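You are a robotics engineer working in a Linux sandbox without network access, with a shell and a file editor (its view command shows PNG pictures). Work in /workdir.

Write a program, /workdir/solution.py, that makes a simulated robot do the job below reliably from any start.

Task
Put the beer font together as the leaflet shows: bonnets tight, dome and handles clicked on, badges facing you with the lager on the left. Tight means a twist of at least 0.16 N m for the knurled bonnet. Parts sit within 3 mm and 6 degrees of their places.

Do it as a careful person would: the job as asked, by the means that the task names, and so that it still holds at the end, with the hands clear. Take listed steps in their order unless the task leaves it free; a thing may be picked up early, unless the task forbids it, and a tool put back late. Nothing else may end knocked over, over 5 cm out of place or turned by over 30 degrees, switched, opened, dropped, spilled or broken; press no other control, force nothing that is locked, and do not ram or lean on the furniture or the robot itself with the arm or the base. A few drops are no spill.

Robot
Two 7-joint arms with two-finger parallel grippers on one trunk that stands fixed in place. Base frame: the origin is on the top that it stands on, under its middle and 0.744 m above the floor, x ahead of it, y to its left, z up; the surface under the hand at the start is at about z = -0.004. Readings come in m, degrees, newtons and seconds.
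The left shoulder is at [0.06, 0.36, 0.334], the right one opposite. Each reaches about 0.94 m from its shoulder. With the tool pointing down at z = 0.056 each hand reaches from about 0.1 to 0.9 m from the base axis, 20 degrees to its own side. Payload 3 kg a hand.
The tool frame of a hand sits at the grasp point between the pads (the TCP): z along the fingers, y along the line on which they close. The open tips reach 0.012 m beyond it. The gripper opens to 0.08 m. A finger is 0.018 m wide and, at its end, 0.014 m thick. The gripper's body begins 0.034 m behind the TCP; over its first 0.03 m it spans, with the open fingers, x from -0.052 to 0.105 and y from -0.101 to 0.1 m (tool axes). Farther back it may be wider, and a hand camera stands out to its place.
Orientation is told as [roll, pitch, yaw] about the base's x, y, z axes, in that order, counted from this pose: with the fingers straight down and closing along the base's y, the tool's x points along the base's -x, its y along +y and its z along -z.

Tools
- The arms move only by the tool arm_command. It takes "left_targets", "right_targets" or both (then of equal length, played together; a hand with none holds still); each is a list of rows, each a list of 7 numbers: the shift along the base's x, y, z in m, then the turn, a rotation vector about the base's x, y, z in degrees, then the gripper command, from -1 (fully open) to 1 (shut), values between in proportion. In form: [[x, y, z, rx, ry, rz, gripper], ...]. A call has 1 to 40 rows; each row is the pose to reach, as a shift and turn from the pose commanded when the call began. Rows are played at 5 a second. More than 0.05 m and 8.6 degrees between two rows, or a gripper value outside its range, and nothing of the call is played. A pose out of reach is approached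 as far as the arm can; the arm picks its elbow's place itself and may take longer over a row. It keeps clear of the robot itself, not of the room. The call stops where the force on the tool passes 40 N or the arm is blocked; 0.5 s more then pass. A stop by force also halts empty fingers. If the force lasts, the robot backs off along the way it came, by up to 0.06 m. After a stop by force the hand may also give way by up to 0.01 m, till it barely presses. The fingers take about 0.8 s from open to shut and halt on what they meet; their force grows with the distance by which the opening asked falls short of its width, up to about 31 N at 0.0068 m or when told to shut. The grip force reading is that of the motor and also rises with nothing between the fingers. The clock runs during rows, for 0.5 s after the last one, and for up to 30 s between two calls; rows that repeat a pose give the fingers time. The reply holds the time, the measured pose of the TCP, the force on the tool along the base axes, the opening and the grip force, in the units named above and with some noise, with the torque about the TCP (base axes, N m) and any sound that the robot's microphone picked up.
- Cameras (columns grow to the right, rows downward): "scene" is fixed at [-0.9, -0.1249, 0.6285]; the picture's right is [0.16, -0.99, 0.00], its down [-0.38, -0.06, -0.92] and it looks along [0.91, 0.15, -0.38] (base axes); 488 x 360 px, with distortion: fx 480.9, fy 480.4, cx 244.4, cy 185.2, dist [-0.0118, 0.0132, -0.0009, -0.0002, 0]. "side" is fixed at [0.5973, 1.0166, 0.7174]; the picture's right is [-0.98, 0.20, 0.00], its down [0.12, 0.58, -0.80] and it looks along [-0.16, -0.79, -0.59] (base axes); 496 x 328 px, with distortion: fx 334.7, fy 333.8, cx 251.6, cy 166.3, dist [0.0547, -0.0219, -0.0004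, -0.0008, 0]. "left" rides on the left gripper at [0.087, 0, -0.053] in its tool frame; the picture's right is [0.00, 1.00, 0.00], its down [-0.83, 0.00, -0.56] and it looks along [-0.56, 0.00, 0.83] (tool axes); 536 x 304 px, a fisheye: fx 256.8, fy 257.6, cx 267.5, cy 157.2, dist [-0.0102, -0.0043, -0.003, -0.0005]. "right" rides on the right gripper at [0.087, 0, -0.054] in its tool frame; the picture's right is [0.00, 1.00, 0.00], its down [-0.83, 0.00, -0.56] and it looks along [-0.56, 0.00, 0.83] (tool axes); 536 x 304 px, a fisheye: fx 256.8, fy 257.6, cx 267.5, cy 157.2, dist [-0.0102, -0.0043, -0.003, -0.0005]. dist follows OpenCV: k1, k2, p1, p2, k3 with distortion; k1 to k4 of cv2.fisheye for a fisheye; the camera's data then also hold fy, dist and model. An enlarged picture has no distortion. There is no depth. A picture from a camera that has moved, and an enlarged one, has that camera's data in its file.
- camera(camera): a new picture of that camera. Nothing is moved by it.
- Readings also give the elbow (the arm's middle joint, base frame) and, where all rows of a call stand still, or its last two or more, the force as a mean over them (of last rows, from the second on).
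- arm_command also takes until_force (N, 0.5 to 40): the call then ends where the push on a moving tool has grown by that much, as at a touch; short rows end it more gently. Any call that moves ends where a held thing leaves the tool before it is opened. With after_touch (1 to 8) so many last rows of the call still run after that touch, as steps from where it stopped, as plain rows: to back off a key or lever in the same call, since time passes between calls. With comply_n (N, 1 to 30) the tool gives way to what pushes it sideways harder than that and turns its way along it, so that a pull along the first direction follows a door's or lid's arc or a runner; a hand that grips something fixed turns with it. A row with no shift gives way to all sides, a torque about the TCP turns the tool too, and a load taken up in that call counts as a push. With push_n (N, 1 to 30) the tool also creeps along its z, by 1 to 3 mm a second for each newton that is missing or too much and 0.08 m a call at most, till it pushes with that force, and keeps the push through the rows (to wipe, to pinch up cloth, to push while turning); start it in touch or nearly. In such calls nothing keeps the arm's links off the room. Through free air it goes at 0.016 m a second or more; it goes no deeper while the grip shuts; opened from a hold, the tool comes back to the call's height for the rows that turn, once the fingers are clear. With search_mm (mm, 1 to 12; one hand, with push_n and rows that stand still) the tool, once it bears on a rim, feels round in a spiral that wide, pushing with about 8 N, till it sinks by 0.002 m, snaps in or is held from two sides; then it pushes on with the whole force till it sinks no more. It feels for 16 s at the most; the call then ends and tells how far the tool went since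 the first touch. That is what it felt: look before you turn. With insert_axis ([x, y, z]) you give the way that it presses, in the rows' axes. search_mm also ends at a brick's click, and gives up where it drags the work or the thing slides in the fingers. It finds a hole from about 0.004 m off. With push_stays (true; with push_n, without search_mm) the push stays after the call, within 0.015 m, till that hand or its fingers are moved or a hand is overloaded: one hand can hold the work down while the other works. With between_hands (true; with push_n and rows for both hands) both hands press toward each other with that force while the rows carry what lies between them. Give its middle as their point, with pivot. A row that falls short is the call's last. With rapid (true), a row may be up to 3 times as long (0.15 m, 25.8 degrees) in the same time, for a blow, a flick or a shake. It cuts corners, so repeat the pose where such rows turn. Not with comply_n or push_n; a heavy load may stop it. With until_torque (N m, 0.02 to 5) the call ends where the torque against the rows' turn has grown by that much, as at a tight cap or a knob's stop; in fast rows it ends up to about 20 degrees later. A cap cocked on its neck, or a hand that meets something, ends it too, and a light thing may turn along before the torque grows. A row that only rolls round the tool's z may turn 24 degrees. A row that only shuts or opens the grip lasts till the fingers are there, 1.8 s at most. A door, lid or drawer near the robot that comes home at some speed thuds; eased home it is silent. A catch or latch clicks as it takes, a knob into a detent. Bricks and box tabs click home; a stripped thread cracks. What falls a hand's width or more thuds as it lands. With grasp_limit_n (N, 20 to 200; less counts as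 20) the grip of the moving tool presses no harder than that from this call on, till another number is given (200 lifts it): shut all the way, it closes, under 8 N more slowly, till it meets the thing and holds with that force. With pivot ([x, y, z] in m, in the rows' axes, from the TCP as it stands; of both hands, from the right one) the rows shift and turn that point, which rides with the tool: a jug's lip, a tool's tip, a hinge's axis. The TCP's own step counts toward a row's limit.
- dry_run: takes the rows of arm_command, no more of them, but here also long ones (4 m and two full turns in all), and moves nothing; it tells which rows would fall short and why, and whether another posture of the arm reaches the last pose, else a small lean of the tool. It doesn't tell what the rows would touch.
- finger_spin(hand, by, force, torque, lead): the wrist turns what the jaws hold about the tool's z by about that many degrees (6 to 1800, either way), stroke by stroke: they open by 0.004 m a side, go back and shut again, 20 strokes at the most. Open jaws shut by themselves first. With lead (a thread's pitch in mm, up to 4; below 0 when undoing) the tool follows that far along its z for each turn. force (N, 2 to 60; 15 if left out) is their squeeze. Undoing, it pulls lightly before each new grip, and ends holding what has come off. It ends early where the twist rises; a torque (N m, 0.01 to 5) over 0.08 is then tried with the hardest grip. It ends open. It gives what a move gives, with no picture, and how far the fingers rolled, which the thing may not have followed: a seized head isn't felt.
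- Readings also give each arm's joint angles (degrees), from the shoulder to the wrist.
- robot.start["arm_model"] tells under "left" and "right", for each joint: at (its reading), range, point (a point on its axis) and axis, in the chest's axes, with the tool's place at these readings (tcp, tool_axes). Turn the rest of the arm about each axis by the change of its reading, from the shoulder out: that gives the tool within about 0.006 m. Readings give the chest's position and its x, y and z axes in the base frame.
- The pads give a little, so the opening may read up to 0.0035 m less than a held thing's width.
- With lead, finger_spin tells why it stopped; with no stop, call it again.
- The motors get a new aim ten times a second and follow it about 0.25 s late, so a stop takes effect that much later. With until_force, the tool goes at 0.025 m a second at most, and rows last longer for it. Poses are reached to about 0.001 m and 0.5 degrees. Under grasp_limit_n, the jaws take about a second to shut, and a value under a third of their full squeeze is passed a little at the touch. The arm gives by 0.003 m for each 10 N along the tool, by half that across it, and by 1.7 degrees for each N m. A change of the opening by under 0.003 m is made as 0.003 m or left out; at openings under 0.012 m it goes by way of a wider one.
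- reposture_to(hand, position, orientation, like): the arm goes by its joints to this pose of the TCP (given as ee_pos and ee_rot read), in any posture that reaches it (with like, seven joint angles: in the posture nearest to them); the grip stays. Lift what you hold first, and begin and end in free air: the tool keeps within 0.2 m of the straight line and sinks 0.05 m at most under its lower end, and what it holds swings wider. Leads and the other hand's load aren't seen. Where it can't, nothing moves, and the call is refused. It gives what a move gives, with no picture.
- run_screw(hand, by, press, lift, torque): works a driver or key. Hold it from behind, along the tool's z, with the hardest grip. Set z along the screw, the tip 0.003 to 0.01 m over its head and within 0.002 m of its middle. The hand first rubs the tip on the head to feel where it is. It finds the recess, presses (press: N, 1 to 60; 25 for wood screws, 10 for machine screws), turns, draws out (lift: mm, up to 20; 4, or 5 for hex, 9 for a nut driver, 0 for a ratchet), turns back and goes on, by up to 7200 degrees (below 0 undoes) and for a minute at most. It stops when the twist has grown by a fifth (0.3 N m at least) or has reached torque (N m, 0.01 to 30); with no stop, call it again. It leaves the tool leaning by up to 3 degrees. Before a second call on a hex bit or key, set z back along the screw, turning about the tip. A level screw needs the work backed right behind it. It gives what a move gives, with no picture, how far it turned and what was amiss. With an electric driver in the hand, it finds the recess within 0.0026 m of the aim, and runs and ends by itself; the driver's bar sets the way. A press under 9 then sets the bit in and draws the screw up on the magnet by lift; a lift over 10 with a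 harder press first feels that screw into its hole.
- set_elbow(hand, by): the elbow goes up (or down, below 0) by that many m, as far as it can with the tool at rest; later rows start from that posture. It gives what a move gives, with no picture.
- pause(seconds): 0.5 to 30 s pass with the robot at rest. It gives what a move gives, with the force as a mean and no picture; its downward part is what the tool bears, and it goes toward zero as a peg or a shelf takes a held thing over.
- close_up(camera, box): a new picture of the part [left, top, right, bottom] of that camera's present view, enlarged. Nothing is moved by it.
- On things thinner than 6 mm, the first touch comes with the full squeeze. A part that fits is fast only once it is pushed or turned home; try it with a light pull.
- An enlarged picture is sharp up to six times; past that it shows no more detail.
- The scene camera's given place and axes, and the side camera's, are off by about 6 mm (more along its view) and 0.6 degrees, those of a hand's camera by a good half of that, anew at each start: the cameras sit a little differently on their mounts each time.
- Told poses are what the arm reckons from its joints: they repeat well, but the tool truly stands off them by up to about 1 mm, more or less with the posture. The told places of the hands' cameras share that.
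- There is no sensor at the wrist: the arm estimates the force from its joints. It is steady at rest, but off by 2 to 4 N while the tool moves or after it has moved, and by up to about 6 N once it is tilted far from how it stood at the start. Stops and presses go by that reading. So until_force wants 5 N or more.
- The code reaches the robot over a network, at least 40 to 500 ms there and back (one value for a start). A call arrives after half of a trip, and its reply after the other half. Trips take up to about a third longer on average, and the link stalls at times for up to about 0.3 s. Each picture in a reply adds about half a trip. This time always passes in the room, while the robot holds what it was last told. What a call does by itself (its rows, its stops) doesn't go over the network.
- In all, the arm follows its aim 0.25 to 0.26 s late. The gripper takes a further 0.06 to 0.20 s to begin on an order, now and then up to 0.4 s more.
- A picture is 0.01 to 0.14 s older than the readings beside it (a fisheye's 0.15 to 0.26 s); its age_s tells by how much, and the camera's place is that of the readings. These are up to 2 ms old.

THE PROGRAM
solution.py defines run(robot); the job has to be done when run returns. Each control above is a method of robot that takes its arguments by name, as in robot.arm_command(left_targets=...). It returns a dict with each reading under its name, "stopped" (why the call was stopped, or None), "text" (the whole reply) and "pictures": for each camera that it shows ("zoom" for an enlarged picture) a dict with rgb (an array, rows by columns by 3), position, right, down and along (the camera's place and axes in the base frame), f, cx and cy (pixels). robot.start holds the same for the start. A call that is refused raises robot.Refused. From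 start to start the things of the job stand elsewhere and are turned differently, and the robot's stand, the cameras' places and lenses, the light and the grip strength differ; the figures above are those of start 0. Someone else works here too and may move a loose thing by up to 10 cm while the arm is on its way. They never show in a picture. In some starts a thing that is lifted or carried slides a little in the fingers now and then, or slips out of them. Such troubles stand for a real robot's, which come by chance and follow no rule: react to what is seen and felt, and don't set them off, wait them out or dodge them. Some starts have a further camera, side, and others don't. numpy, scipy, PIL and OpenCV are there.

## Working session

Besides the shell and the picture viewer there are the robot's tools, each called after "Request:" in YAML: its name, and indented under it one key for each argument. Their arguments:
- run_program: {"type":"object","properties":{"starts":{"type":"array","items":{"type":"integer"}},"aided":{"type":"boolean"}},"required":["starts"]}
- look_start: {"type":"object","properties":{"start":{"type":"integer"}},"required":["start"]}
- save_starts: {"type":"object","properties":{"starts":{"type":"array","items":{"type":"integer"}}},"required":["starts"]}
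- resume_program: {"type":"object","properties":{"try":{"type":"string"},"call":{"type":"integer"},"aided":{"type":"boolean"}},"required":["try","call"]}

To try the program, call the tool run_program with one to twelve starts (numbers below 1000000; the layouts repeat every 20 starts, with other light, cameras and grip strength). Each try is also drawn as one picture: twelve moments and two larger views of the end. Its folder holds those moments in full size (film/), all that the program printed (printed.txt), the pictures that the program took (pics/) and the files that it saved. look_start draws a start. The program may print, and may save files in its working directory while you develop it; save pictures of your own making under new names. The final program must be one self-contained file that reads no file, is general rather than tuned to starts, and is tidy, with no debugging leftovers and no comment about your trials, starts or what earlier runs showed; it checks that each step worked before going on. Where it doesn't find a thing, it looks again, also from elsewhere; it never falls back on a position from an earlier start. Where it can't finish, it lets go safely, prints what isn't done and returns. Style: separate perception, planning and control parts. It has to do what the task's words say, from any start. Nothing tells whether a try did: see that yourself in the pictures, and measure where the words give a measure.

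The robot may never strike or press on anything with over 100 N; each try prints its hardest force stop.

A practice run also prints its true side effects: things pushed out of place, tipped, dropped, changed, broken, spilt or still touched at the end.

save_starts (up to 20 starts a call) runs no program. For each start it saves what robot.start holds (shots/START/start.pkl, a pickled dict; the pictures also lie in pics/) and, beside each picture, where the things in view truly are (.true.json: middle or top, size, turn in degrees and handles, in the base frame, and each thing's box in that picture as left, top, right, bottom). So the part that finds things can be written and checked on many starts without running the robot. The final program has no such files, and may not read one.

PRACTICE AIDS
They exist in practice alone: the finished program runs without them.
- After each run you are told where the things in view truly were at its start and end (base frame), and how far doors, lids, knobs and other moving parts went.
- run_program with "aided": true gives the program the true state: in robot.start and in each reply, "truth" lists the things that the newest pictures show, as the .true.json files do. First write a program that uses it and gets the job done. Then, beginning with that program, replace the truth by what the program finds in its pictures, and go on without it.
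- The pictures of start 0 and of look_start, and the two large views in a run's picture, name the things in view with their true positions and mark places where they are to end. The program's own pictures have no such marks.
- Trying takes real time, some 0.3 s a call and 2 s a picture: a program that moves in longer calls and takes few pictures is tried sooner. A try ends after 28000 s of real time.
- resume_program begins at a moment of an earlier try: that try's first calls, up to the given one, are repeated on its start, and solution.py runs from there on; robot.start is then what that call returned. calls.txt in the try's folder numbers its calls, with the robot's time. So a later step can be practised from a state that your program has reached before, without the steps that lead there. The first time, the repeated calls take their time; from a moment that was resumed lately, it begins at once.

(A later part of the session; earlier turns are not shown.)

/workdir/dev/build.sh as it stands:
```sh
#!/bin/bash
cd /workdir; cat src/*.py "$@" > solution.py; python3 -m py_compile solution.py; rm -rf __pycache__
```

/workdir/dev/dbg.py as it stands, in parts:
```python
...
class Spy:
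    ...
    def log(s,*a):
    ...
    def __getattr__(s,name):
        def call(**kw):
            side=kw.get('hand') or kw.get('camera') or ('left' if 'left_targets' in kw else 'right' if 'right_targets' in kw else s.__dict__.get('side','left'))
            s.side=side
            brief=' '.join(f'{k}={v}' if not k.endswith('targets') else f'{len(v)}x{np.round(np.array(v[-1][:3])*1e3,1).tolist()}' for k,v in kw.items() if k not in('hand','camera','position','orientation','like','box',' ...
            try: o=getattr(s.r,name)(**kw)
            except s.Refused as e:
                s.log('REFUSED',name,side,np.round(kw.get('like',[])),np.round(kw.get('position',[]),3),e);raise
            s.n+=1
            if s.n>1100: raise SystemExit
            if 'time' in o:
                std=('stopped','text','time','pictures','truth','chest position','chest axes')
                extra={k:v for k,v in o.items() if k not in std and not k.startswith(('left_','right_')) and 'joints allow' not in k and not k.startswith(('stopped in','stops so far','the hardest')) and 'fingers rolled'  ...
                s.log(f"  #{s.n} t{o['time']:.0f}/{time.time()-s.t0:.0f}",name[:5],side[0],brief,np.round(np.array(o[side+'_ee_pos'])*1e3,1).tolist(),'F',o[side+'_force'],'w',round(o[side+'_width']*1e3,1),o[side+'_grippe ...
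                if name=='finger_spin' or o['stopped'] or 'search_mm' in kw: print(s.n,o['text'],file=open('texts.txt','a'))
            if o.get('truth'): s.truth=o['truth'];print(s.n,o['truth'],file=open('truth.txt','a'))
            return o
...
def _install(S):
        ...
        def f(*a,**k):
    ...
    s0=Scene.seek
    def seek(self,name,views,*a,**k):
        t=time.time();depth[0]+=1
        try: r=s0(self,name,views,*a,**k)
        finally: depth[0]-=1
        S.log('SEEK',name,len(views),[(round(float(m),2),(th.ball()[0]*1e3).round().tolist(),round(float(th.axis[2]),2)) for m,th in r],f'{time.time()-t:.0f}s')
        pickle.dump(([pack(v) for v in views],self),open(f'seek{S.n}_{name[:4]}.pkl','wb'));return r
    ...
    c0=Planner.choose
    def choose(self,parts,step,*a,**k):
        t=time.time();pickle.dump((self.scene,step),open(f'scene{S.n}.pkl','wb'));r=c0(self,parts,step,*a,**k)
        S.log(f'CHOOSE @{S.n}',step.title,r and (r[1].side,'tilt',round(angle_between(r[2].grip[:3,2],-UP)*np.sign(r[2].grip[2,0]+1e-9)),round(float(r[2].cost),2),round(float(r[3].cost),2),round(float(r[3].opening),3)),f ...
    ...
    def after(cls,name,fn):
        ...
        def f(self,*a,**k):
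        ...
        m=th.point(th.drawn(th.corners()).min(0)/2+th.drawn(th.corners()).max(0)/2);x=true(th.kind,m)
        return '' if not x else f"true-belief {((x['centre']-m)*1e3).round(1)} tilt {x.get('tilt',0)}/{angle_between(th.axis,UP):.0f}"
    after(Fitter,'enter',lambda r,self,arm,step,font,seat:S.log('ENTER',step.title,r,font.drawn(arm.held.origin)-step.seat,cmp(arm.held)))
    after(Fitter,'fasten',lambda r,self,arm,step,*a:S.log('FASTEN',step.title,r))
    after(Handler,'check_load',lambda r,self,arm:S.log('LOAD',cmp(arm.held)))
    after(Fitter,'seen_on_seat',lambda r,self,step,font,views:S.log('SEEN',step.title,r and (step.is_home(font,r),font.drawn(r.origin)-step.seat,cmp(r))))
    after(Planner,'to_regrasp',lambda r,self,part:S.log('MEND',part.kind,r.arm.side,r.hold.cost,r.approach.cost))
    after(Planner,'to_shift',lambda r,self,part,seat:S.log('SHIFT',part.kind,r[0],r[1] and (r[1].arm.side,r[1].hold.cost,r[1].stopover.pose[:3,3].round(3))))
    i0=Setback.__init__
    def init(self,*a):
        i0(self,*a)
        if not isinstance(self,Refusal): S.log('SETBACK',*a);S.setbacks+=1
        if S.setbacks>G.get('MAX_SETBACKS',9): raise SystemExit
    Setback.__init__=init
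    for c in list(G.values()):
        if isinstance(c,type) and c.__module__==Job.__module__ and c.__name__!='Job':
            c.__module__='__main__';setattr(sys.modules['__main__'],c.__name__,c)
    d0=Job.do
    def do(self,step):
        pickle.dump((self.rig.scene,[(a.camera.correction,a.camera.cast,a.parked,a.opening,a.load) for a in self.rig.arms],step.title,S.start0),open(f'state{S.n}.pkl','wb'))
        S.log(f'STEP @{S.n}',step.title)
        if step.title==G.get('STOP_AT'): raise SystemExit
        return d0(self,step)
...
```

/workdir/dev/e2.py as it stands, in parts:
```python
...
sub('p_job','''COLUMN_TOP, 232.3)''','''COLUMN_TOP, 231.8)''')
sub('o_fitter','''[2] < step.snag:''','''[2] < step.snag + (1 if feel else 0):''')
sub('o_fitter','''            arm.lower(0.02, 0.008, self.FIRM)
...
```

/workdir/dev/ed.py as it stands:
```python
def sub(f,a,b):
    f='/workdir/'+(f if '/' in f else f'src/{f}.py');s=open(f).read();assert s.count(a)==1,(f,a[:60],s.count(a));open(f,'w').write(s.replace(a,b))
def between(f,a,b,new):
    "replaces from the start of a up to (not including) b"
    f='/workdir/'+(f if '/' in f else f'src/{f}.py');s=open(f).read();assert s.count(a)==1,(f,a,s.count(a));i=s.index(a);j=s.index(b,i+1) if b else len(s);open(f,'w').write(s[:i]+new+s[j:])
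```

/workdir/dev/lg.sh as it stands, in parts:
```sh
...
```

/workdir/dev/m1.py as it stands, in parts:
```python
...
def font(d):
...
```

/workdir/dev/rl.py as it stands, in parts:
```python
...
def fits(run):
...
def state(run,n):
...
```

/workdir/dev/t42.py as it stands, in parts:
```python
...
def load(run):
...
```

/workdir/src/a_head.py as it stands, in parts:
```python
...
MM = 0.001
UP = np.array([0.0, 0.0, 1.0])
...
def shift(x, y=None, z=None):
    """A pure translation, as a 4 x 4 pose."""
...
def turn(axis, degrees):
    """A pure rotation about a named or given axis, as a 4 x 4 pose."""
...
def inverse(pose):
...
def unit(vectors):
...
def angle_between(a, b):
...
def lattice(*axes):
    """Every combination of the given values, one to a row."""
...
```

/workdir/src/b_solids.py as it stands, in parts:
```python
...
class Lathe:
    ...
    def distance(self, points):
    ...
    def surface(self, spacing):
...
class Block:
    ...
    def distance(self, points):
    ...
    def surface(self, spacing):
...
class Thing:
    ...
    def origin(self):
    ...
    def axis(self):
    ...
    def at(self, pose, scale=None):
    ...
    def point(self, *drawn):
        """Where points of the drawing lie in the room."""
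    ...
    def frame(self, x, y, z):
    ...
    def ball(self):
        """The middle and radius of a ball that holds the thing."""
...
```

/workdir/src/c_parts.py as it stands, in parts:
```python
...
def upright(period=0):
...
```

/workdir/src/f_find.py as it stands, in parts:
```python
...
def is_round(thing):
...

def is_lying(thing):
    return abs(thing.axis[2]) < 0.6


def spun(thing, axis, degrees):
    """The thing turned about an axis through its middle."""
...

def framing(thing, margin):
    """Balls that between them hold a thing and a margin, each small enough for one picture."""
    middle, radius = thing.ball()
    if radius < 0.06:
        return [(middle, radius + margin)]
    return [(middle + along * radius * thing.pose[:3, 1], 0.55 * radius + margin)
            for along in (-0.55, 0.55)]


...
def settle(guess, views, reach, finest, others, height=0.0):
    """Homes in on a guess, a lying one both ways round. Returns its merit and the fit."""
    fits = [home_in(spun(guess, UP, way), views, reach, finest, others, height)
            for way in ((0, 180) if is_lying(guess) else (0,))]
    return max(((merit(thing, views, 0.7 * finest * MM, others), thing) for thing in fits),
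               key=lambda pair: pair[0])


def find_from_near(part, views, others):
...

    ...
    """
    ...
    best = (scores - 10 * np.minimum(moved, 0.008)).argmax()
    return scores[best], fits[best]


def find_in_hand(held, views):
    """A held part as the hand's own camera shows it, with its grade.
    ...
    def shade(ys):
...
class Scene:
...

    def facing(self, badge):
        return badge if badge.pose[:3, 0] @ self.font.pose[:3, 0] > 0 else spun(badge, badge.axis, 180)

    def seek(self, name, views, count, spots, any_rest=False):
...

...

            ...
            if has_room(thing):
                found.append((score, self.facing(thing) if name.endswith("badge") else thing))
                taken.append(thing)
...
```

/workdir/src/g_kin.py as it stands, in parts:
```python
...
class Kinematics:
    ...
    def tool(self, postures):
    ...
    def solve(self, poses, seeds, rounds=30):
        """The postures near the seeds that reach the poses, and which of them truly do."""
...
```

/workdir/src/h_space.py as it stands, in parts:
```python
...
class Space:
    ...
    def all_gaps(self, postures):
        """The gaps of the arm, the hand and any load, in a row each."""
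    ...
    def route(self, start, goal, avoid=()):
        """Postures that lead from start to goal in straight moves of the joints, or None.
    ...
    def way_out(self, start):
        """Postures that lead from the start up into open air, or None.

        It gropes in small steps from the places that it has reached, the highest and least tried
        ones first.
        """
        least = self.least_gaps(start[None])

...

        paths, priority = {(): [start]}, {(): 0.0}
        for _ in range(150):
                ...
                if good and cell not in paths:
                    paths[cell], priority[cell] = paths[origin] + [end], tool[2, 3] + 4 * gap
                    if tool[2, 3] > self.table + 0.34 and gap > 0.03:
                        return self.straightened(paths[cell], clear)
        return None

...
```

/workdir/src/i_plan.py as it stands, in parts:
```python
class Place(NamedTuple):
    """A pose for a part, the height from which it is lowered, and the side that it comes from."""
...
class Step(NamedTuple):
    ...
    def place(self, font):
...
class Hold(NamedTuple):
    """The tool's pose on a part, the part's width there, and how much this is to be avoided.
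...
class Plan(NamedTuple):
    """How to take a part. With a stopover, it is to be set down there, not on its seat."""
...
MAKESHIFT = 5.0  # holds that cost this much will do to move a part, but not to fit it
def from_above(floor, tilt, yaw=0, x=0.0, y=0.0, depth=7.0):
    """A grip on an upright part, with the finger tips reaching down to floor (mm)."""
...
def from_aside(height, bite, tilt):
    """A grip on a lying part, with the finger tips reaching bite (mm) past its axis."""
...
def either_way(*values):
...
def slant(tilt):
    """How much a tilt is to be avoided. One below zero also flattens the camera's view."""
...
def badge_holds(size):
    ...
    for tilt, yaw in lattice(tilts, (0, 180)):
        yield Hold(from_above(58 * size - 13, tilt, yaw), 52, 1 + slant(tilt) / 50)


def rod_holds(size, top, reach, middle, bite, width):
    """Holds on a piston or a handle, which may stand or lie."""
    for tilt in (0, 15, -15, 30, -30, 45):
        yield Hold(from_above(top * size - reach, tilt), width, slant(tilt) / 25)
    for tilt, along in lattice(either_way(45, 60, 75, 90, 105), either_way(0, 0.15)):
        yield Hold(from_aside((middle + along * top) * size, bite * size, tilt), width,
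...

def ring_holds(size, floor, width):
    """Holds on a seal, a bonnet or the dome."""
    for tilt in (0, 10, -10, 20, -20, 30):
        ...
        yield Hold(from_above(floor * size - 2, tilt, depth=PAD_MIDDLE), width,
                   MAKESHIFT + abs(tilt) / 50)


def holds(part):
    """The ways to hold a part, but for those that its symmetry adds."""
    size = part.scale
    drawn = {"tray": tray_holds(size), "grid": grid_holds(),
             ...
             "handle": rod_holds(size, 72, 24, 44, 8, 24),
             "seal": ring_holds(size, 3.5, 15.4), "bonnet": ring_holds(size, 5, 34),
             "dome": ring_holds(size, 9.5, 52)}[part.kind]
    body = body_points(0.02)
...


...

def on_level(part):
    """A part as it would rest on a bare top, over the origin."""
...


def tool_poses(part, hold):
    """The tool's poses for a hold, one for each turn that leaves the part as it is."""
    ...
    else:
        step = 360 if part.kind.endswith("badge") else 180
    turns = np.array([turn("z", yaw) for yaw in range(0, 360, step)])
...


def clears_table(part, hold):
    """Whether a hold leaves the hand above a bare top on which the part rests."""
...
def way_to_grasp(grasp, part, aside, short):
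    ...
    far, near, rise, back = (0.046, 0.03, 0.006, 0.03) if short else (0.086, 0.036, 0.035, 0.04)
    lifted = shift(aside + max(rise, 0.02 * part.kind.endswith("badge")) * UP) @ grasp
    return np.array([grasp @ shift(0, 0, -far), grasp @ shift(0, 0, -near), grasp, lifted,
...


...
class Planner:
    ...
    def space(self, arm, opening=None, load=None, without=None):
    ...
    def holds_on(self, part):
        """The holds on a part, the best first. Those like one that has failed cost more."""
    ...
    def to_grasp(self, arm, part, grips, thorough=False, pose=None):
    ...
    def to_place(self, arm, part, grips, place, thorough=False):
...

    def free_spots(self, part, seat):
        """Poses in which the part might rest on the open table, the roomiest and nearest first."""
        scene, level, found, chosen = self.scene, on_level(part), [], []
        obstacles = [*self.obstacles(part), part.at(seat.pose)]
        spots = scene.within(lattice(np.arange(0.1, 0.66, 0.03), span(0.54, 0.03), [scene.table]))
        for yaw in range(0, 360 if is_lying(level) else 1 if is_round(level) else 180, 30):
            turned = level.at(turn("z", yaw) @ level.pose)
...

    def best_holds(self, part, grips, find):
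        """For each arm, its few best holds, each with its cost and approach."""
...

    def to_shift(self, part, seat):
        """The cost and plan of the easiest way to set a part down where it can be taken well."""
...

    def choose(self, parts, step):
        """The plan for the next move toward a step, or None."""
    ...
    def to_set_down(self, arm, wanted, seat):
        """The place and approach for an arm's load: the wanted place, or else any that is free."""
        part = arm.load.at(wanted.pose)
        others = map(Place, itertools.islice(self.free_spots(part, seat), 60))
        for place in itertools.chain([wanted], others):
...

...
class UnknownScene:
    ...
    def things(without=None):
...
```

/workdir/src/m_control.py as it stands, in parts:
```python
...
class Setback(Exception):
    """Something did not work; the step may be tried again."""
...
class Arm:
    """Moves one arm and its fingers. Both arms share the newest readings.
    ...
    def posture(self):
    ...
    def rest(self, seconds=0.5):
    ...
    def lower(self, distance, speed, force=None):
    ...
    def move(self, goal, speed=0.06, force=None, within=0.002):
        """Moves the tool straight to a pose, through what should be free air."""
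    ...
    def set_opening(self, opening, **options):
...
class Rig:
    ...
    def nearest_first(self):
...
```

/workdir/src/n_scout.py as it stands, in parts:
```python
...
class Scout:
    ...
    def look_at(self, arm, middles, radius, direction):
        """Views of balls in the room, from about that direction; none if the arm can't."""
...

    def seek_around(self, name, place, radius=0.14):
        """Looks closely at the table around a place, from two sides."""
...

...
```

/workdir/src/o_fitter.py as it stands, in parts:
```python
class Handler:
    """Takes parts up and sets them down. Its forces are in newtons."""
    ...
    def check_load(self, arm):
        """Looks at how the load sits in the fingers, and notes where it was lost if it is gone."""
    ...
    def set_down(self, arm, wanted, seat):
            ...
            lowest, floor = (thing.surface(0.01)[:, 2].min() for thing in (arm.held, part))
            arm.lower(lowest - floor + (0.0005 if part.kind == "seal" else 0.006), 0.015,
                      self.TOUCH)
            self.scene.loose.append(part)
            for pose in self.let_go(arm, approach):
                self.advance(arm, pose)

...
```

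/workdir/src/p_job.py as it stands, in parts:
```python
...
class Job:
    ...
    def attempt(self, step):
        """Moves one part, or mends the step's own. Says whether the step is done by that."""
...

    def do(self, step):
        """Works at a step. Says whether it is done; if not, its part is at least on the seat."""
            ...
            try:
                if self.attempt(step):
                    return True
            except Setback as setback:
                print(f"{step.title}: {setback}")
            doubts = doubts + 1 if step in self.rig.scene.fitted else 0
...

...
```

```bash
cd /workdir/dev; export OMP_NUM_THREADS=1; cat > t51.py <<'E'
from rl import *
import time
np.set_printoptions(suppress=True,precision=3,linewidth=170)
job=state('034_start20',106);S=job.rig.scene;P=job.rig.planner;step=job.steps[1]
g=[p for p in S.loose if p.kind=='grid']
if not os.path.exists('p51.pkl'):
    plan=P.choose(g,step);pickle.dump((plan.arm.side,plan.hold,plan.approach,plan.stopover),open('p51.pkl','wb'))
side,hold,ap,stop=pickle.load(open('p51.pkl','rb'));arm=[a for a in job.rig.arms if a.side==side][0]
S.loose.remove(g[0]);arm.load=g[0].at(inverse(hold.grip));arm.readings[side+'_width']=.015
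q,ok=arm.kinematics.solve(ap.poses[4:5],ap.posture[None]);q=q[0]
pl,a2=P.to_set_down(arm,stop,step.place(S.font))
sp=P.space(arm,load=arm.load);print(q,a2.posture,sp.all_gaps([q,a2.posture]))
if __name__=='__main__':
  for k in range(4):
    t=time.time();r=sp.route(q,a2.posture);print('route',r and len(r),time.time()-t)
    t=time.time();r=sp.way_out(q);print('out',r and np.c_[np.round(r),arm.kinematics.tool(r)[:,:3,3],sp.all_gaps(r).T],time.time()-t)
E
python t51.py
```

```text
[104.779   4.076  34.142 161.434 -38.194  52.163 -11.471] [-17.765  22.139   1.495 128.98   19.137  66.375  15.119] [[0.04 0.04]
 [0.02 0.04]
 [0.04 0.04]]
route None 2.2806713581085205
out [[105.      4.     34.    161.    -38.     52.    -11.     -0.09    0.152   0.081   0.04    0.02    0.04 ]
 [107.      4.     35.    148.    -35.     37.    -21.     -0.257   0.084   0.13    0.04    0.04    0.04 ]
 [107.     -7.     48.    133.    -41.     20.    -23.     -0.479   0.119   0.35    0.04    0.04    0.04 ]] 1.0693299770355225
route None 2.1782045364379883
out [[105.      4.     34.    161.    -38.     52.    -11.     -0.09    0.152   0.081   0.04    0.02    0.04 ]
 [110.      1.     33.    148.    -34.     37.    -26.     -0.269   0.084   0.149   0.04    0.04    0.04 ]
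 [115.     -4.     40.    135.    -29.     24.    -19.     -0.454   0.116   0.304   0.04    0.04    0.04 ]
 [116.     -6.     40.    133.    -24.     22.    -25.     -0.475   0.12    0.338   0.04    0.04    0.04 ]] 1.1516473293304443
route None 2.0827484130859375
out [[105.      4.     34.    161.    -38.     52.    -11.     -0.09    0.152   0.081   0.04    0.02    0.04 ]
 [110.      2.     42.    145.    -39.     48.      3.     -0.286   0.11    0.159   0.04    0.04    0.04 ]
 [113.     -9.     41.    134.    -47.     60.     22.     -0.329   0.049   0.32    0.04    0.04    0.04 ]
 [112.     -9.     41.    132.    -48.     57.     29.     -0.349   0.043   0.337   0.04    0.04    0.04 ]] 1.1811778545379639
route None 2.4731204509735107
out [[105.      4.     34.    161.    -38.     52.    -11.     -0.09    0.152   0.081   0.04    0.02    0.04 ]
 [109.     -3.     39.    148.    -34.     44.    -17.     -0.27    0.093   0.178   0.04    0.04    0.04 ]
 [114.    -11.     42.    136.    -41.     33.     -2.     -0.434   0.117   0.337   0.04    0.04    0.04 ]] 1.0348873138427734
```

```bash
cd /workdir/dev; export OMP_NUM_THREADS=1; cat > e1.py <<'E'
from ed import *
sub('h_space','''        """Postures that lead from the start up into open air, or None.

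        It gropes in small steps from the places that it has reached, the highest and least tried
        ones first.
''','''        """Postures that lead from the start into the open air ahead of the robot, or None.

        It gropes in small steps from the places that it has reached, those that have got farthest
        and are least tried first.
''')
sub('h_space','''                    paths[cell], priority[cell] = paths[origin] + [end], tool[2, 3] + 4 * gap
                    if tool[2, 3] > self.table + 0.34 and gap > 0.03:
''','''                    short = max(0.15 - tool[0, 3], 0) + max(self.table + 0.34 - tool[2, 3], 0)
                    paths[cell], priority[cell] = paths[origin] + [end], 4 * gap - short
                    if not short and gap > 0.03:
''')
sub('h_space','{(): [start]}, {(): 0.0}','{(): [start]}, {(): -0.5}')
E
python e1.py; ./build.sh dev/dbg.py; python t51.py
```

```text
[104.779   4.076  34.142 161.434 -38.194  52.163 -11.471] [-17.765  22.139   1.495 128.98   19.137  66.375  15.119] [[0.04 0.04]
 [0.02 0.04]
 [0.04 0.04]]
route None 2.3813023567199707
out [[105.      4.     34.    161.    -38.     52.    -11.     -0.09    0.152   0.081   0.04    0.02    0.04 ]
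 [108.      3.     38.    163.    -41.     69.    -27.     -0.046   0.169   0.11    0.04    0.035   0.04 ]
 [106.     -3.     32.    164.    -36.     83.    -22.      0.022   0.166   0.164   0.04    0.026   0.04 ]
 [105.     -2.     28.    161.    -36.    106.    -46.      0.071   0.178   0.233   0.04    0.035   0.04 ]
 [ 99.     -7.     29.    160.    -31.    119.    -51.      0.085   0.201   0.294   0.022   0.04    0.04 ]
 [ 99.     -9.     29.    166.    -54.    138.    -45.      0.115   0.173   0.389   0.033   0.04    0.04 ]
 [ 93.     -6.     21.    165.    -56.    155.    -51.      0.133   0.192   0.438   0.031   0.04    0.04 ]
 [ 88.     -4.     17.    166.    -62.    150.    -53.      0.178   0.191   0.42    0.04    0.04    0.04 ]] 5.639010906219482
route None 2.519003391265869
out [[105.      4.     34.    161.    -38.     52.    -11.     -0.09    0.152   0.081   0.04    0.02    0.04 ]
 [108.     -2.     34.    164.    -32.     65.      8.     -0.044   0.169   0.115   0.04    0.022   0.022]
 [109.    -13.     32.    165.    -42.     84.     13.      0.019   0.137   0.203   0.04    0.018   0.029]
 [109.    -18.     20.    166.    -43.     98.     18.      0.094   0.149   0.256   0.04    0.035   0.04 ]
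 [109.    -28.     23.    162.    -44.    102.     28.      0.071   0.124   0.321   0.038   0.04    0.04 ]
 [108.    -27.     22.    166.    -64.    115.     45.      0.11    0.109   0.389   0.035   0.04    0.04 ]
 [110.    -34.     17.    166.    -66.    126.     28.      0.139   0.145   0.443   0.028   0.04    0.04 ]
 [109.    -33.     12.    169.    -61.    124.     41.      0.166   0.166   0.399   0.027   0.04    0.04 ]
 [110.    -34.     14.    169.    -62.    127.     41.      0.157   0.167   0.418   0.031   0.04    0.04 ]] 6.903893232345581
route None 2.0672857761383057
out [[105.      4.     34.    161.    -38.     52.    -11.     -0.09    0.152   0.081   0.04    0.02    0.04 ]
 [105.      5.     32.    166.    -41.     74.    -55.      0.022   0.183   0.111   0.037   0.024   0.022]
 [105.     -4.     34.    164.    -40.     94.    -57.      0.047   0.163   0.203   0.04    0.04    0.04 ]
 [104.     -8.     30.    165.    -45.    122.    -63.      0.102   0.176   0.318   0.039   0.04    0.04 ]
 [105.    -12.     15.    165.    -54.    130.    -57.      0.155   0.172   0.363   0.017   0.04    0.04 ]
 [101.    -12.     14.    169.    -60.    134.    -58.      0.178   0.183   0.379   0.033   0.04    0.04 ]] 4.5670976638793945
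route None 2.2325820922851562
out [[105.      4.     34.    161.    -38.     52.    -11.     -0.09    0.152   0.081   0.04    0.02    0.04 ]
 [106.     -1.     38.    164.    -35.     71.    -26.     -0.029   0.175   0.125   0.04    0.031   0.04 ]
 [108.     -3.     36.    168.    -44.     91.    -45.      0.053   0.167   0.19    0.021   0.021   0.034]
 [101.     -8.     30.    166.    -55.    111.    -75.      0.109   0.133   0.286   0.028   0.04    0.04 ]
 [ 97.     -7.     21.    169.    -58.    124.    -78.      0.172   0.17    0.33    0.026   0.04    0.04 ]
 [ 97.     -8.     20.    168.    -58.    126.    -76.      0.172   0.17    0.34    0.031   0.04    0.04 ]] 3.933337926864624
```

```bash
cd /workdir/dev; export OMP_NUM_THREADS=1; cat > e1.py <<'E'
from ed import *
sub('i_plan','''        yield Hold(from_above(58 * size - 13, tilt, yaw), 52, 1 + slant(tilt) / 50)
''','''        yield Hold(from_above(58 * size - 13, tilt, yaw), 52, 1 + slant(tilt) / 50)
    for tilt, yaw, height in lattice(either_way(*range(45, 136, 15)), (0, 180), (54, 29, 4)):
        yield Hold(turn("z", yaw) @ from_aside(height * size, 4 * size - 1.5, tilt), 52,
                   2 + abs(abs(tilt) - 90) / 60 + MAKESHIFT * (height < 50))
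    for tilt, yaw, way in lattice(either_way(90), (0, 180), (90, -90)):
        yield Hold(shift(0, 0, 29 * size * MM) @ turn("z", yaw) @ turn("x", way)
                   @ from_aside(0, 4 * size - 1.5, tilt), 58, MAKESHIFT + 2.5)
''')
sub('i_plan','def ring_holds(size, floor, width):','def ring_holds(size, floor, width, top):')
sub('i_plan','''    """Holds on a seal, a bonnet or the dome."""''','''    """Holds on a seal, a bonnet or the dome. The last ones serve to right it."""''')
sub('i_plan','''                   MAKESHIFT + abs(tilt) / 50)
''','''                   MAKESHIFT + abs(tilt) / 50)
    for height, tilts in ((top * size / 2 + 3.5, either_way(45, 60, 75, 90, 110, 130)),
                          (top * size - 14, (-125, -130, -135, -155, 150, 155, 180))):
        for tilt in tilts:
            yield Hold(from_aside(height, width * size / 2 - 1.5, tilt), width, MAKESHIFT + 1.5)
''')
sub('i_plan','''"seal": ring_holds(size, 3.5, 15.4), "bonnet": ring_holds(size, 5, 34),
             "dome": ring_holds(size, 9.5, 52)''','''"seal": ring_holds(size, 3.5, 15.4, 9), "bonnet": ring_holds(size, 5, 34, 14.7),
             "dome": ring_holds(size, 9.5, 52, 28)''')
between('i_plan','def on_level(part):','def tool_poses','''def lean_of(part, step=90):
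    """How far a part leans, in whole steps. A badge that leans on its face counts as below zero."""
    lean = step * round(angle_between(part.axis, UP) / step)
    return lean if is_round(part) or part.pose[2, 0] < 0 else -lean


def is_awry(part):
    """Whether a part rests so that it is better righted before it is fitted."""
    return part.axis[2] < (-0.6 if part.kind in ("piston", "handle") else 0.9)


def righting_leans(part):
    """The leans at which to let go of a part that is awry, so that it settles nearer to upright."""
    return (90, 100) if part.axis[2] < -0.6 else (30, 45) if is_round(part) else (0,)


def on_level(part, lean):
    """A part as it would touch a bare top, over the origin, if it leant by that much."""
    part = part.at(turn("y", lean))
    return part.at(shift(*-part.ball()[0][:2], -part.surface(0.003)[:, 2].min()) @ part.pose)


''')
sub('i_plan','''    def free_spots(self, part, seat):
        """Poses in which the part might rest on the open table, the roomiest and nearest first."""
        scene, level, found, chosen = self.scene, on_level(part), [], []''','''    def free_spots(self, part, lean, seat):
        """Poses for the part on the open table, the roomiest and nearest first."""
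        scene, level, found, chosen = self.scene, on_level(part, lean), [], []''')
sub('i_plan','360 if is_lying(level) else','360 if lean else')
between('i_plan','    def to_shift(self','    def choose(','''    def to_move(self, part, lean, seat, onward=lambda pose: 5):
        """The cost and plan of the easiest way to set a part down elsewhere, leaning so much.

        Onward gives the cost of going on from a pose.
        """
        level = on_level(part, lean)
        grips = [hold for hold in self.holds_on(part) if clears_table(level, hold)]
        takes = self.best_holds(part, grips, self.to_grasp)
        lowest, plan, usable = math.inf, None, 0
        for pose in itertools.islice(self.free_spots(part, lean, seat), 60 * any(takes.values())):
            later = onward(pose)
            for arm, entries in takes.items():
                entries = [entry for entry in entries if entry[0] + later < lowest]
                downs = self.to_place(arm, part, [Hold(*e[1][:2]) for e in entries], Place(pose))
                for (cost, hold, grasp), down in zip(entries, downs):
                    if cost + down.cost + later < lowest - 0.2:
                        lowest = cost + down.cost + later
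                        plan = Plan(part, arm, hold, grasp, Place(pose))
            usable += plan is not None
            if usable > 10:
                break
        return lowest + 1.5, plan

    def to_shift(self, part, seat):
        """The cost and plan of the easiest way to set a part down where it can be taken well."""
        if is_awry(part):
            moves = (self.to_move(part, lean, seat)
                     for lean in (*righting_leans(part), lean_of(part)))
            return next((move for move in moves if move[1]), (math.inf, None))
        level = on_level(part, lean_of(part))
        grips = [hold for hold in self.holds_on(part)
                 if hold.cost < MAKESHIFT and clears_table(level, hold)]
        seats = self.best_holds(part, grips, functools.partial(self.to_place, place=seat))

        def onward(pose):
            costs = [math.inf]
            for arm, entries in seats.items():
                grasps = self.to_grasp(arm, part, [hold for _, hold, _ in entries], pose=pose)
                costs += [entry[0] + grasp.cost for entry, grasp in zip(entries, grasps)]
            return min(costs)

        return self.to_move(part, lean_of(part), seat, onward)

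''')
sub('i_plan','''        others = map(Place, itertools.islice(self.free_spots(part, seat), 60))''','''        others = map(Place, itertools.islice(self.free_spots(part, lean_of(part, 30), seat), 60))''')
sub('o_fitter','''            self.scene.loose.append(part)
            for pose in self.let_go''','''            (self.scene.mislaid if is_awry(part) else self.scene.loose).append(part)
            for pose in self.let_go''')
sub('o_fitter','''            arm.lower(lowest - floor + (0.0005 if part.kind == "seal" else 0.006), 0.015,
                      self.TOUCH)''','''            arm.lower(lowest - floor + (0.0005 if part.kind == "seal" else 0.006), 0.01, self.TOUCH)''')
sub('f_find','''def is_lying(thing):''','''def is_badge(thing):
    return thing.kind.endswith("badge")


def is_lying(thing):''')
sub('i_plan','step = 360 if part.kind.endswith("badge") else 180','step = 360 if is_badge(part) else 180')
sub('i_plan','0.02 * part.kind.endswith("badge")','0.02 * is_badge(part)')
sub('f_find','''def framing(thing, margin):''','''def print_contrast(badge, views):
    """How clearly the views show the disc that is printed near the top of a badge's face."""
    points = badge.point(lattice([-4], (0, -17, 17), (39, 41))).reshape(3, 2, 3)
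    total, seen = sum((view.shade(points).sum(2) for view in views
                       if unit(badge.origin - view.eye) @ badge.pose[:3, 0] > 0.3), np.zeros((2, 3)))
    shades = total / (seen + 0.1) * (1 if badge.kind == "cider badge" else -1)
    return shades[0] - shades[1:].max()


def as_printed(badge, views):
    """A badge turned so that its print is where the views show it, or else away from them."""
    ways = [badge, *(spun(badge, axis, 180) for axis in badge.pose[:3, 2::-1].T)]
    contrasts = [print_contrast(way, views) for way in ways]
    if max(contrasts) > 0.2:
        return ways[np.argmax(contrasts)]
    return max(ways[:2], key=lambda way: (views[-1].eye - way.origin) @ way.pose[:3, 0])


def framing(thing, margin):''')
sub('f_find','''    return scores[best], fits[best]


def find_in_hand''','''    lying_badge = is_badge(part) and is_lying(part)
    return scores[best], as_printed(fits[best], views) if lying_badge else fits[best]


def find_in_hand''')
sub('f_find','''for way in ((0, 180) if is_lying(guess) else (0,))]''','''for way in ((0, 180) if is_lying(guess) and is_round(guess) else (0,))]''')
between('f_find','    def facing(self, badge):','    def seek(','''    def facing(self, badge, views):
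        """A badge as it is printed. One that stands is taken to face as the font does."""
        if is_lying(badge):
            return as_printed(badge, views)
        return spun(badge, badge.axis, 180 * (badge.pose[:3, 0] @ self.font.pose[:3, 0] < 0))

''')
sub('f_find','self.facing(thing) if name.endswith("badge") else thing','self.facing(thing, views) if is_badge(thing) else thing')
sub('n_scout','''    def seek_around(self''','''    def read(self, badge):
        """A standing badge, turned as its print is seen to be from the side that it should face."""
        middle, radius = badge.ball()
        for arm in self.rig.nearest_first():
            views = self.look_at(arm, [middle], radius, UP - badge.pose[:3, 0])
            if views and unit(middle - views[0].eye) @ badge.pose[:3, 0] > 0.4:
                return as_printed(badge, views)
        return badge

    def seek_around(self''')
sub('p_job','''    def do(self, step):''','''    def check_print(self, step):
        """Takes a badge that does not read right from the front for loose again."""
        scene = self.rig.scene
        seen = self.scout.read(scene.fitted[step])
        if seen is not scene.fitted[step]:
            del scene.fitted[step]
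            scene.loose.append(seen)
            raise Setback(f"the {step.title} is the wrong way round")

    def do(self, step):''')
sub('p_job','''                if self.attempt(step):
                    return True''','''                if self.attempt(step):
                    if is_badge(step):
                        self.check_print(step)
                    return True''')
sub('dev/dbg.py','''    i0=Setback.__init__
''','''    after(Scout,'read',lambda r,self,b:S.log('READ',r is b))
    if 'DROPS' in G:
        # DROPS: {step title: list of moments ('low' / 'high')}; opens the fingers behind the program's back
        def drop(self,arm):
            if G['DROPS'].get(S.step) and G['DROPS'][S.step][0]==sys._getframe(1).f_locals['when']:
                G['DROPS'][S.step].pop(0);S.log('DROP',arm.load.kind,(arm.pose[:3,3]*1e3).round())
                arm.set_opening(min(arm.width+.02,.08));arm.rest(1);arm.set_opening(0.);S.setbacks-=2
        t0=Handler.take
        def take(self,plan):
            t0(self,plan);when='low';drop(self,plan.arm)
            if plan.arm.width<.001: self.check_load(plan.arm)
        Handler.take=take
        r0=Arm.reposture
        def reposture(self,q):
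            r=r0(self,q);when='high'
            if self.load and r:
                drop(None,self)
                if self.width<.001: raise Setback('left the tool')
            return r
        Arm.reposture=reposture
    i0=Setback.__init__
''')
sub('dev/dbg.py','''        S.log(f'STEP @{S.n}',step.title)
''','''        S.log(f'STEP @{S.n}',step.title);S.step=step.title
        if step.title in G.get('SKIP',()): return False
''')
sub('dev/dbg.py','if s.n>1100:',"if s.n>globals().get('MAX_CALLS',1100):")
E
python e1.py; cat res.sh; ./lg.sh 034_start24 | grep "CHOOSE" | head -12; ls ../runs/034_start24/state*
```

```text
#!/bin/bash
# usage: res.sh RUNPREFIX CALL [stop title] : dev build that resumes from that state
cd /workdir; python3 -c "
import glob,sys
b=open(glob.glob('runs/$1*/state$2.pkl')[0],'rb').read()
print('RESUME=bytes.fromhex(%r)'%b.hex());print('STOP_AT=%r'%'$3')" > /tmp/res.py; dev/build.sh /tmp/res.py dev/dbg.py $4
CHOOSE @90 drip tray ('right','tilt',0,0.0,0.41,0.017) 2s
CHOOSE @135 drip grid ('right','tilt',40,1.6,1.82,0.029) 1s
CHOOSE @176 left seal ('right','tilt',0,0.0,0.47,0.028) 1s
CHOOSE @208 left piston ('right','tilt',15,0.6,0.12,0.025) 2s
CHOOSE @242 left bonnet ('right','tilt',0,0.0,0.62,0.046) 1s
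CHOOSE @279 right seal ('left','tilt',0,0.0,0.78,0.028) 1s
CHOOSE @317 right piston ('left','tilt',45,1.8,0.55,0.025) 1s
CHOOSE @350 right bonnet ('left','tilt',20,2.5,0.4,0.046) 1s
CHOOSE @406 dome ('left','tilt',0,0.0,0.66,0.063) 0s
CHOOSE @440 lager badge ('left','tilt',0,0.0,0.32,0.021) 0s
CHOOSE @473 lager badge None 0s
CHOOSE @485 lager badge None 0s
../runs/034_start24/state135.pkl
../runs/034_start24/state176.pkl
../runs/034_start24/state208.pkl
../runs/034_start24/state242.pkl
../runs/034_start24/state279.pkl
../runs/034_start24/state317.pkl
../runs/034_start24/state350.pkl
../runs/034_start24/state406.pkl
../runs/034_start24/state440.pkl
../runs/034_start24/state66.pkl
```

```bash
cd /workdir/dev; export OMP_NUM_THREADS=1; ./build.sh dev/dbg.py; cat > t52.py <<'E'
from rl import *
import time,sys
rng=np.random.default_rng(int(sys.argv[1]))
for n,title,leans in [(176,'left seal',(90,)),(242,'left bonnet',(90,180)),(406,'dome',(90,180)),(440,'lager badge',(90,-90,180))]:
  for lean in leans:
    job=state('034_start24',n);S=job.rig.scene;P=job.rig.planner;step=[s for s in job.steps if s.title==title][0]
    p=[p for p in S.loose if p.kind==step.kind][0];S.loose.remove(p)
    while True:
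        l=on_level(p,lean);q=l.at(shift(rng.uniform(.2,.5),rng.uniform(-.3,.3),S.table)@turn('z',rng.uniform(0,360))@l.pose)
        if min(o.distance(q.surface(.005)).min() for o in S.things())>.003: break
    if lean==180 and is_badge(p): q=spun(p.at(S.font.frame(*step.seat)),S.font.pose[:3,0],180)
    S.loose.append(q);t=time.time();r=P.choose([q],step)
    print(title,lean,q.origin.round(2),r and (r.arm.side,round(angle_between(r[2].grip[:3,2],-UP)*np.sign(r[2].grip[2,0]+1e-9)),round(r.hold.cost,1),round(r.approach.cost,1),r.stopover and lean_of(q.at(r.stopover.pose),5)),round(time.time()-t),flush=True)
E
python t52.py 1 > /tmp/a1 & python t52.py 2; wait; cat /tmp/a1
```

```text
left seal 90 [ 0.26 -0.27 -0.  ] None 1
left bonnet 90 [0.39 0.29 0.01] ('left', 75, 6.5, np.float64(2.8), 30) 3
left bonnet 180 [0.3  0.25 0.  ] ('left', -130, 6.5, np.float64(1.7), 100) 4
dome 90 [0.27 0.24 0.01] ('right', 75, 6.5, np.float64(0.9), 30) 6
dome 180 [0.45 0.09 0.02] ('left', 150, 6.5, np.float64(5.8), 90) 2
lager badge 90 [ 0.35  0.25 -0.01] ('left', 120, np.float64(2.5), np.float64(0.6), 90) 4
lager badge -90 [ 0.44 -0.03 -0.01] None 1
lager badge 180 [0.38 0.09 0.24] ('right', 135, np.float64(7.8), np.float64(5.0), 90) 2
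left seal 90 [ 0.35  0.27 -0.  ] ('left', 60, 6.5, np.float64(2.8), 30) 1
left bonnet 90 [ 0.49 -0.12  0.01] ('right', 75, 6.5, np.float64(3.9), 30) 1
left bonnet 180 [0.21 0.15 0.  ] ('right', -130, 6.5, np.float64(5.3), 100) 5
dome 90 [0.3  0.16 0.01] ('left', 75, 6.5, np.float64(1.7), 30) 6
dome 180 [0.24 0.19 0.02] ('left', 150, 6.5, np.float64(4.7), 90) 4
lager badge 90 [ 0.48  0.22 -0.01] ('right', -45, np.float64(2.8), np.float64(2.7), None) 4
lager badge -90 [ 0.41  0.23 -0.01] ('left', -105, np.float64(2.2), np.float64(0.8), -90) 4
lager badge 180 [0.38 0.09 0.24] ('right', 135, np.float64(7.8), np.float64(5.1), 90) 2
```

```bash
cd /workdir/dev; export OMP_NUM_THREADS=1; cat > t53.py <<'E'
from rl import *
job=state('034_start24',440);S=job.rig.scene;P=job.rig.planner;step=job.steps[9]
p=[p for p in S.loose if p.kind==step.kind][0];S.loose.remove(p)
def nm(h): return f"{round(angle_between(h.grip[:3,2],-UP)*np.sign(h.grip[2,0]+1e-9))}{'f' if h.grip[0,2]>0 else 'b'}"
G=[h for h in P.holds_on(p) if 2<=h.cost<5 and h.width>.04 and abs(h.grip[0,3])>.006]
def row(f): return ' '.join(f'{nm(h)}:{min(a.cost,b.cost):.1f}' for h,a,b in zip(G,*[f(arm) for arm in job.rig.arms]) if min(a.cost,b.cost)<99)
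print('seat',row(lambda arm:P.to_place(arm,p,G,step.place(S.font),True)))
print('clears',[nm(h) for h in G if clears_table(on_level(p,0),h)])
print('table',row(lambda arm:P.to_place(arm,p,G,Place(shift(.35,.3,S.table)),True)))
for lean in (90,-90):
  for yaw in (0,90,180,270):
    l=on_level(p,lean);q=l.at(shift(.35,.25,S.table)@turn('z',yaw)@l.pose)
    print(lean,yaw,row(lambda arm:P.to_grasp(arm,q,G,True)))
E
python t53.py
```

```text
seat 60b:1.0 -75b:3.9 75b:3.9 -60f:6.4 -60b:2.4 60b:2.4 60f:4.1 -45f:4.3 -45b:3.2 45b:3.2 45f:3.6
clears ['60b', '60f', '75b', '75f', '60b', '60f', '-45f', '-45b', '45b', '45f']
table -45b:0.6 45b:0.0
90 0 -90f:1.0 90f:1.0 -105f:1.5 -75f:0.5 75f:0.5 105f:1.3 -120f:3.9 -60f:0.2 60f:2.3 120f:1.3 -45f:4.1 135f:3.6
90 90 -90f:0.5 90f:0.9 -105f:2.6 -75f:1.2 75f:1.2 105f:1.1 -60f:1.3 60f:4.1 -45f:1.2
90 180 -90f:1.0 90f:1.0 -105f:0.6 -75f:1.3 75f:1.3 105f:0.6 -120f:2.5 -60f:3.9 60f:7.7 120f:0.4 135f:0.6
90 270 -90f:2.2 90f:6.8 -105f:0.4 -75f:4.2 75f:5.6 105f:0.7 -120f:3.9 120f:1.2 135f:1.3
-90 0 -90b:1.0 90b:1.1 -105b:0.6 -75b:1.3 75b:1.3 105b:0.6 -120b:2.5 -60b:3.8 60b:7.4 120b:0.4 135b:0.6
-90 90 -90b:2.2 90b:6.8 -105b:0.4 -75b:4.2 75b:5.6 105b:0.7 -120b:3.9 120b:1.2 135b:1.3
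-90 180 -90b:1.0 90b:1.0 -105b:1.5 -75b:0.5 75b:0.5 105b:1.3 -120b:3.9 -60b:0.2 60b:2.3 120b:1.3 -45b:4.1 135b:3.6
-90 270 -90b:0.5 90b:0.9 -105b:2.6 -75b:1.2 75b:1.2 105b:1.1 -60b:1.3 60b:4.0 -45b:1.2
```

```bash
cd /workdir/dev; export OMP_NUM_THREADS=1; cat > e1.py <<'E'
from ed import *
between('i_plan','    def to_move(self','    def choose(','''    def level_holds(self, part, *leans):
        """The holds that clear a bare top on which the part leans in each of these ways."""
        levels = [on_level(part, lean) for lean in leans]
        return [hold for hold in self.holds_on(part)
                if all(clears_table(level, hold) for level in levels)]

    def cost_onward(self, part, pose, sequels):
        """The least cost of taking a part from a pose, given each arm's holds and their costs."""
        costs = [math.inf]
        for arm, entries in sequels.items():
            grasps = self.to_grasp(arm, part, [entry[1] for entry in entries], pose=pose)
            costs += [entry[0] + grasp.cost for entry, grasp in zip(entries, grasps)]
        return min(costs)

    def to_move(self, part, lean, seat, sequels=None):
        """The cost and plan of the easiest way to set a part down elsewhere, leaning so much.

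        With sequels, one of those holds has to be possible there.
        """
        takes = self.best_holds(part, self.level_holds(part, lean), self.to_grasp)
        lowest, plan, usable = math.inf, None, 0
        for pose in itertools.islice(self.free_spots(part, lean, seat), 60 * any(takes.values())):
            onward = self.cost_onward(part, pose, sequels) if sequels else MAKESHIFT
            for arm, entries in takes.items():
                entries = [entry for entry in entries if entry[0] + onward < lowest]
                downs = self.to_place(arm, part, [Hold(*e[1][:2]) for e in entries], Place(pose))
                for (cost, hold, grasp), down in zip(entries, downs):
                    if cost + down.cost + onward < lowest - 0.2:
                        lowest = cost + down.cost + onward
                        plan = Plan(part, arm, hold, grasp, Place(pose))
            usable += plan is not None
            if usable > 10:
                break
        return lowest + 1.5, plan

    def shifts(self, part, seat):
        """Moves that let a part be fitted next, that right it, or that let it be righted next."""
        lean = lean_of(part)
        grips = [hold for hold in self.level_holds(part, lean) if hold.cost < MAKESHIFT]
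        seats = self.best_holds(part, grips, functools.partial(self.to_place, place=seat))
        yield self.to_move(part, lean, seat, seats)
        if is_awry(part):
            for righted in righting_leans(part):
                yield self.to_move(part, righted, seat)
            entries = [(hold.cost, hold) for hold in self.level_holds(part, lean, righted)[:8]]
            yield self.to_move(part, lean, seat, dict.fromkeys(self.arms, entries))

    def to_shift(self, part, seat):
        """The cost and plan of the easiest way to set a part down where it can be taken well."""
        return next((move for move in self.shifts(part, seat) if move[1]), (math.inf, None))

''')
E
python e1.py;./build.sh dev/dbg.py; python t52.py 1 > /tmp/a1 & python t52.py 2; wait; cat /tmp/a1
cat > /tmp/drops.py <<'E'
MAX_CALLS=1500
DROPS={t:['high'] for t in ('left seal','left bonnet','right seal','right bonnet','dome','lager badge')};DROPS['cider badge']=['low']
E
./build.sh /tmp/drops.py dev/dbg.py
```

```text
left seal 90 [ 0.26 -0.27 -0.  ] None 1
left bonnet 90 [0.39 0.29 0.01] ('left', 75, 6.5, np.float64(2.9), 30) 5
left bonnet 180 [0.3  0.25 0.  ] ('left', -130, 6.5, np.float64(1.7), 100) 8
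dome 90 [0.27 0.24 0.01] ('right', 75, 6.5, np.float64(0.9), 30) 10
dome 180 [0.45 0.09 0.02] ('left', 150, 6.5, np.float64(5.8), 90) 5
lager badge 90 [ 0.35  0.25 -0.01] ('right', 105, np.float64(2.2), np.float64(1.1), 90) 5
lager badge -90 [ 0.44 -0.03 -0.01] None 2
lager badge 180 [0.38 0.09 0.24] ('right', 135, np.float64(7.8), np.float64(5.0), 90) 3
left seal 90 [ 0.35  0.27 -0.  ] ('left', 60, 6.5, np.float64(2.8), 30) 3
left bonnet 90 [ 0.49 -0.12  0.01] ('right', 75, 6.5, np.float64(3.9), 30) 3
left bonnet 180 [0.21 0.15 0.  ] ('right', -130, 6.5, np.float64(5.3), 100) 10
dome 90 [0.3  0.16 0.01] ('left', 75, 6.5, np.float64(1.7), 30) 9
dome 180 [0.24 0.19 0.02] ('left', 150, 6.5, np.float64(4.7), 90) 10
lager badge 90 [ 0.48  0.22 -0.01] ('right', -45, np.float64(2.8), np.float64(2.7), None) 5
lager badge -90 [ 0.41  0.23 -0.01] ('left', 105, np.float64(2.2), np.float64(1.0), -90) 6
lager badge 180 [0.38 0.09 0.24] ('right', 135, np.float64(7.8), np.float64(5.0), 90) 3
```

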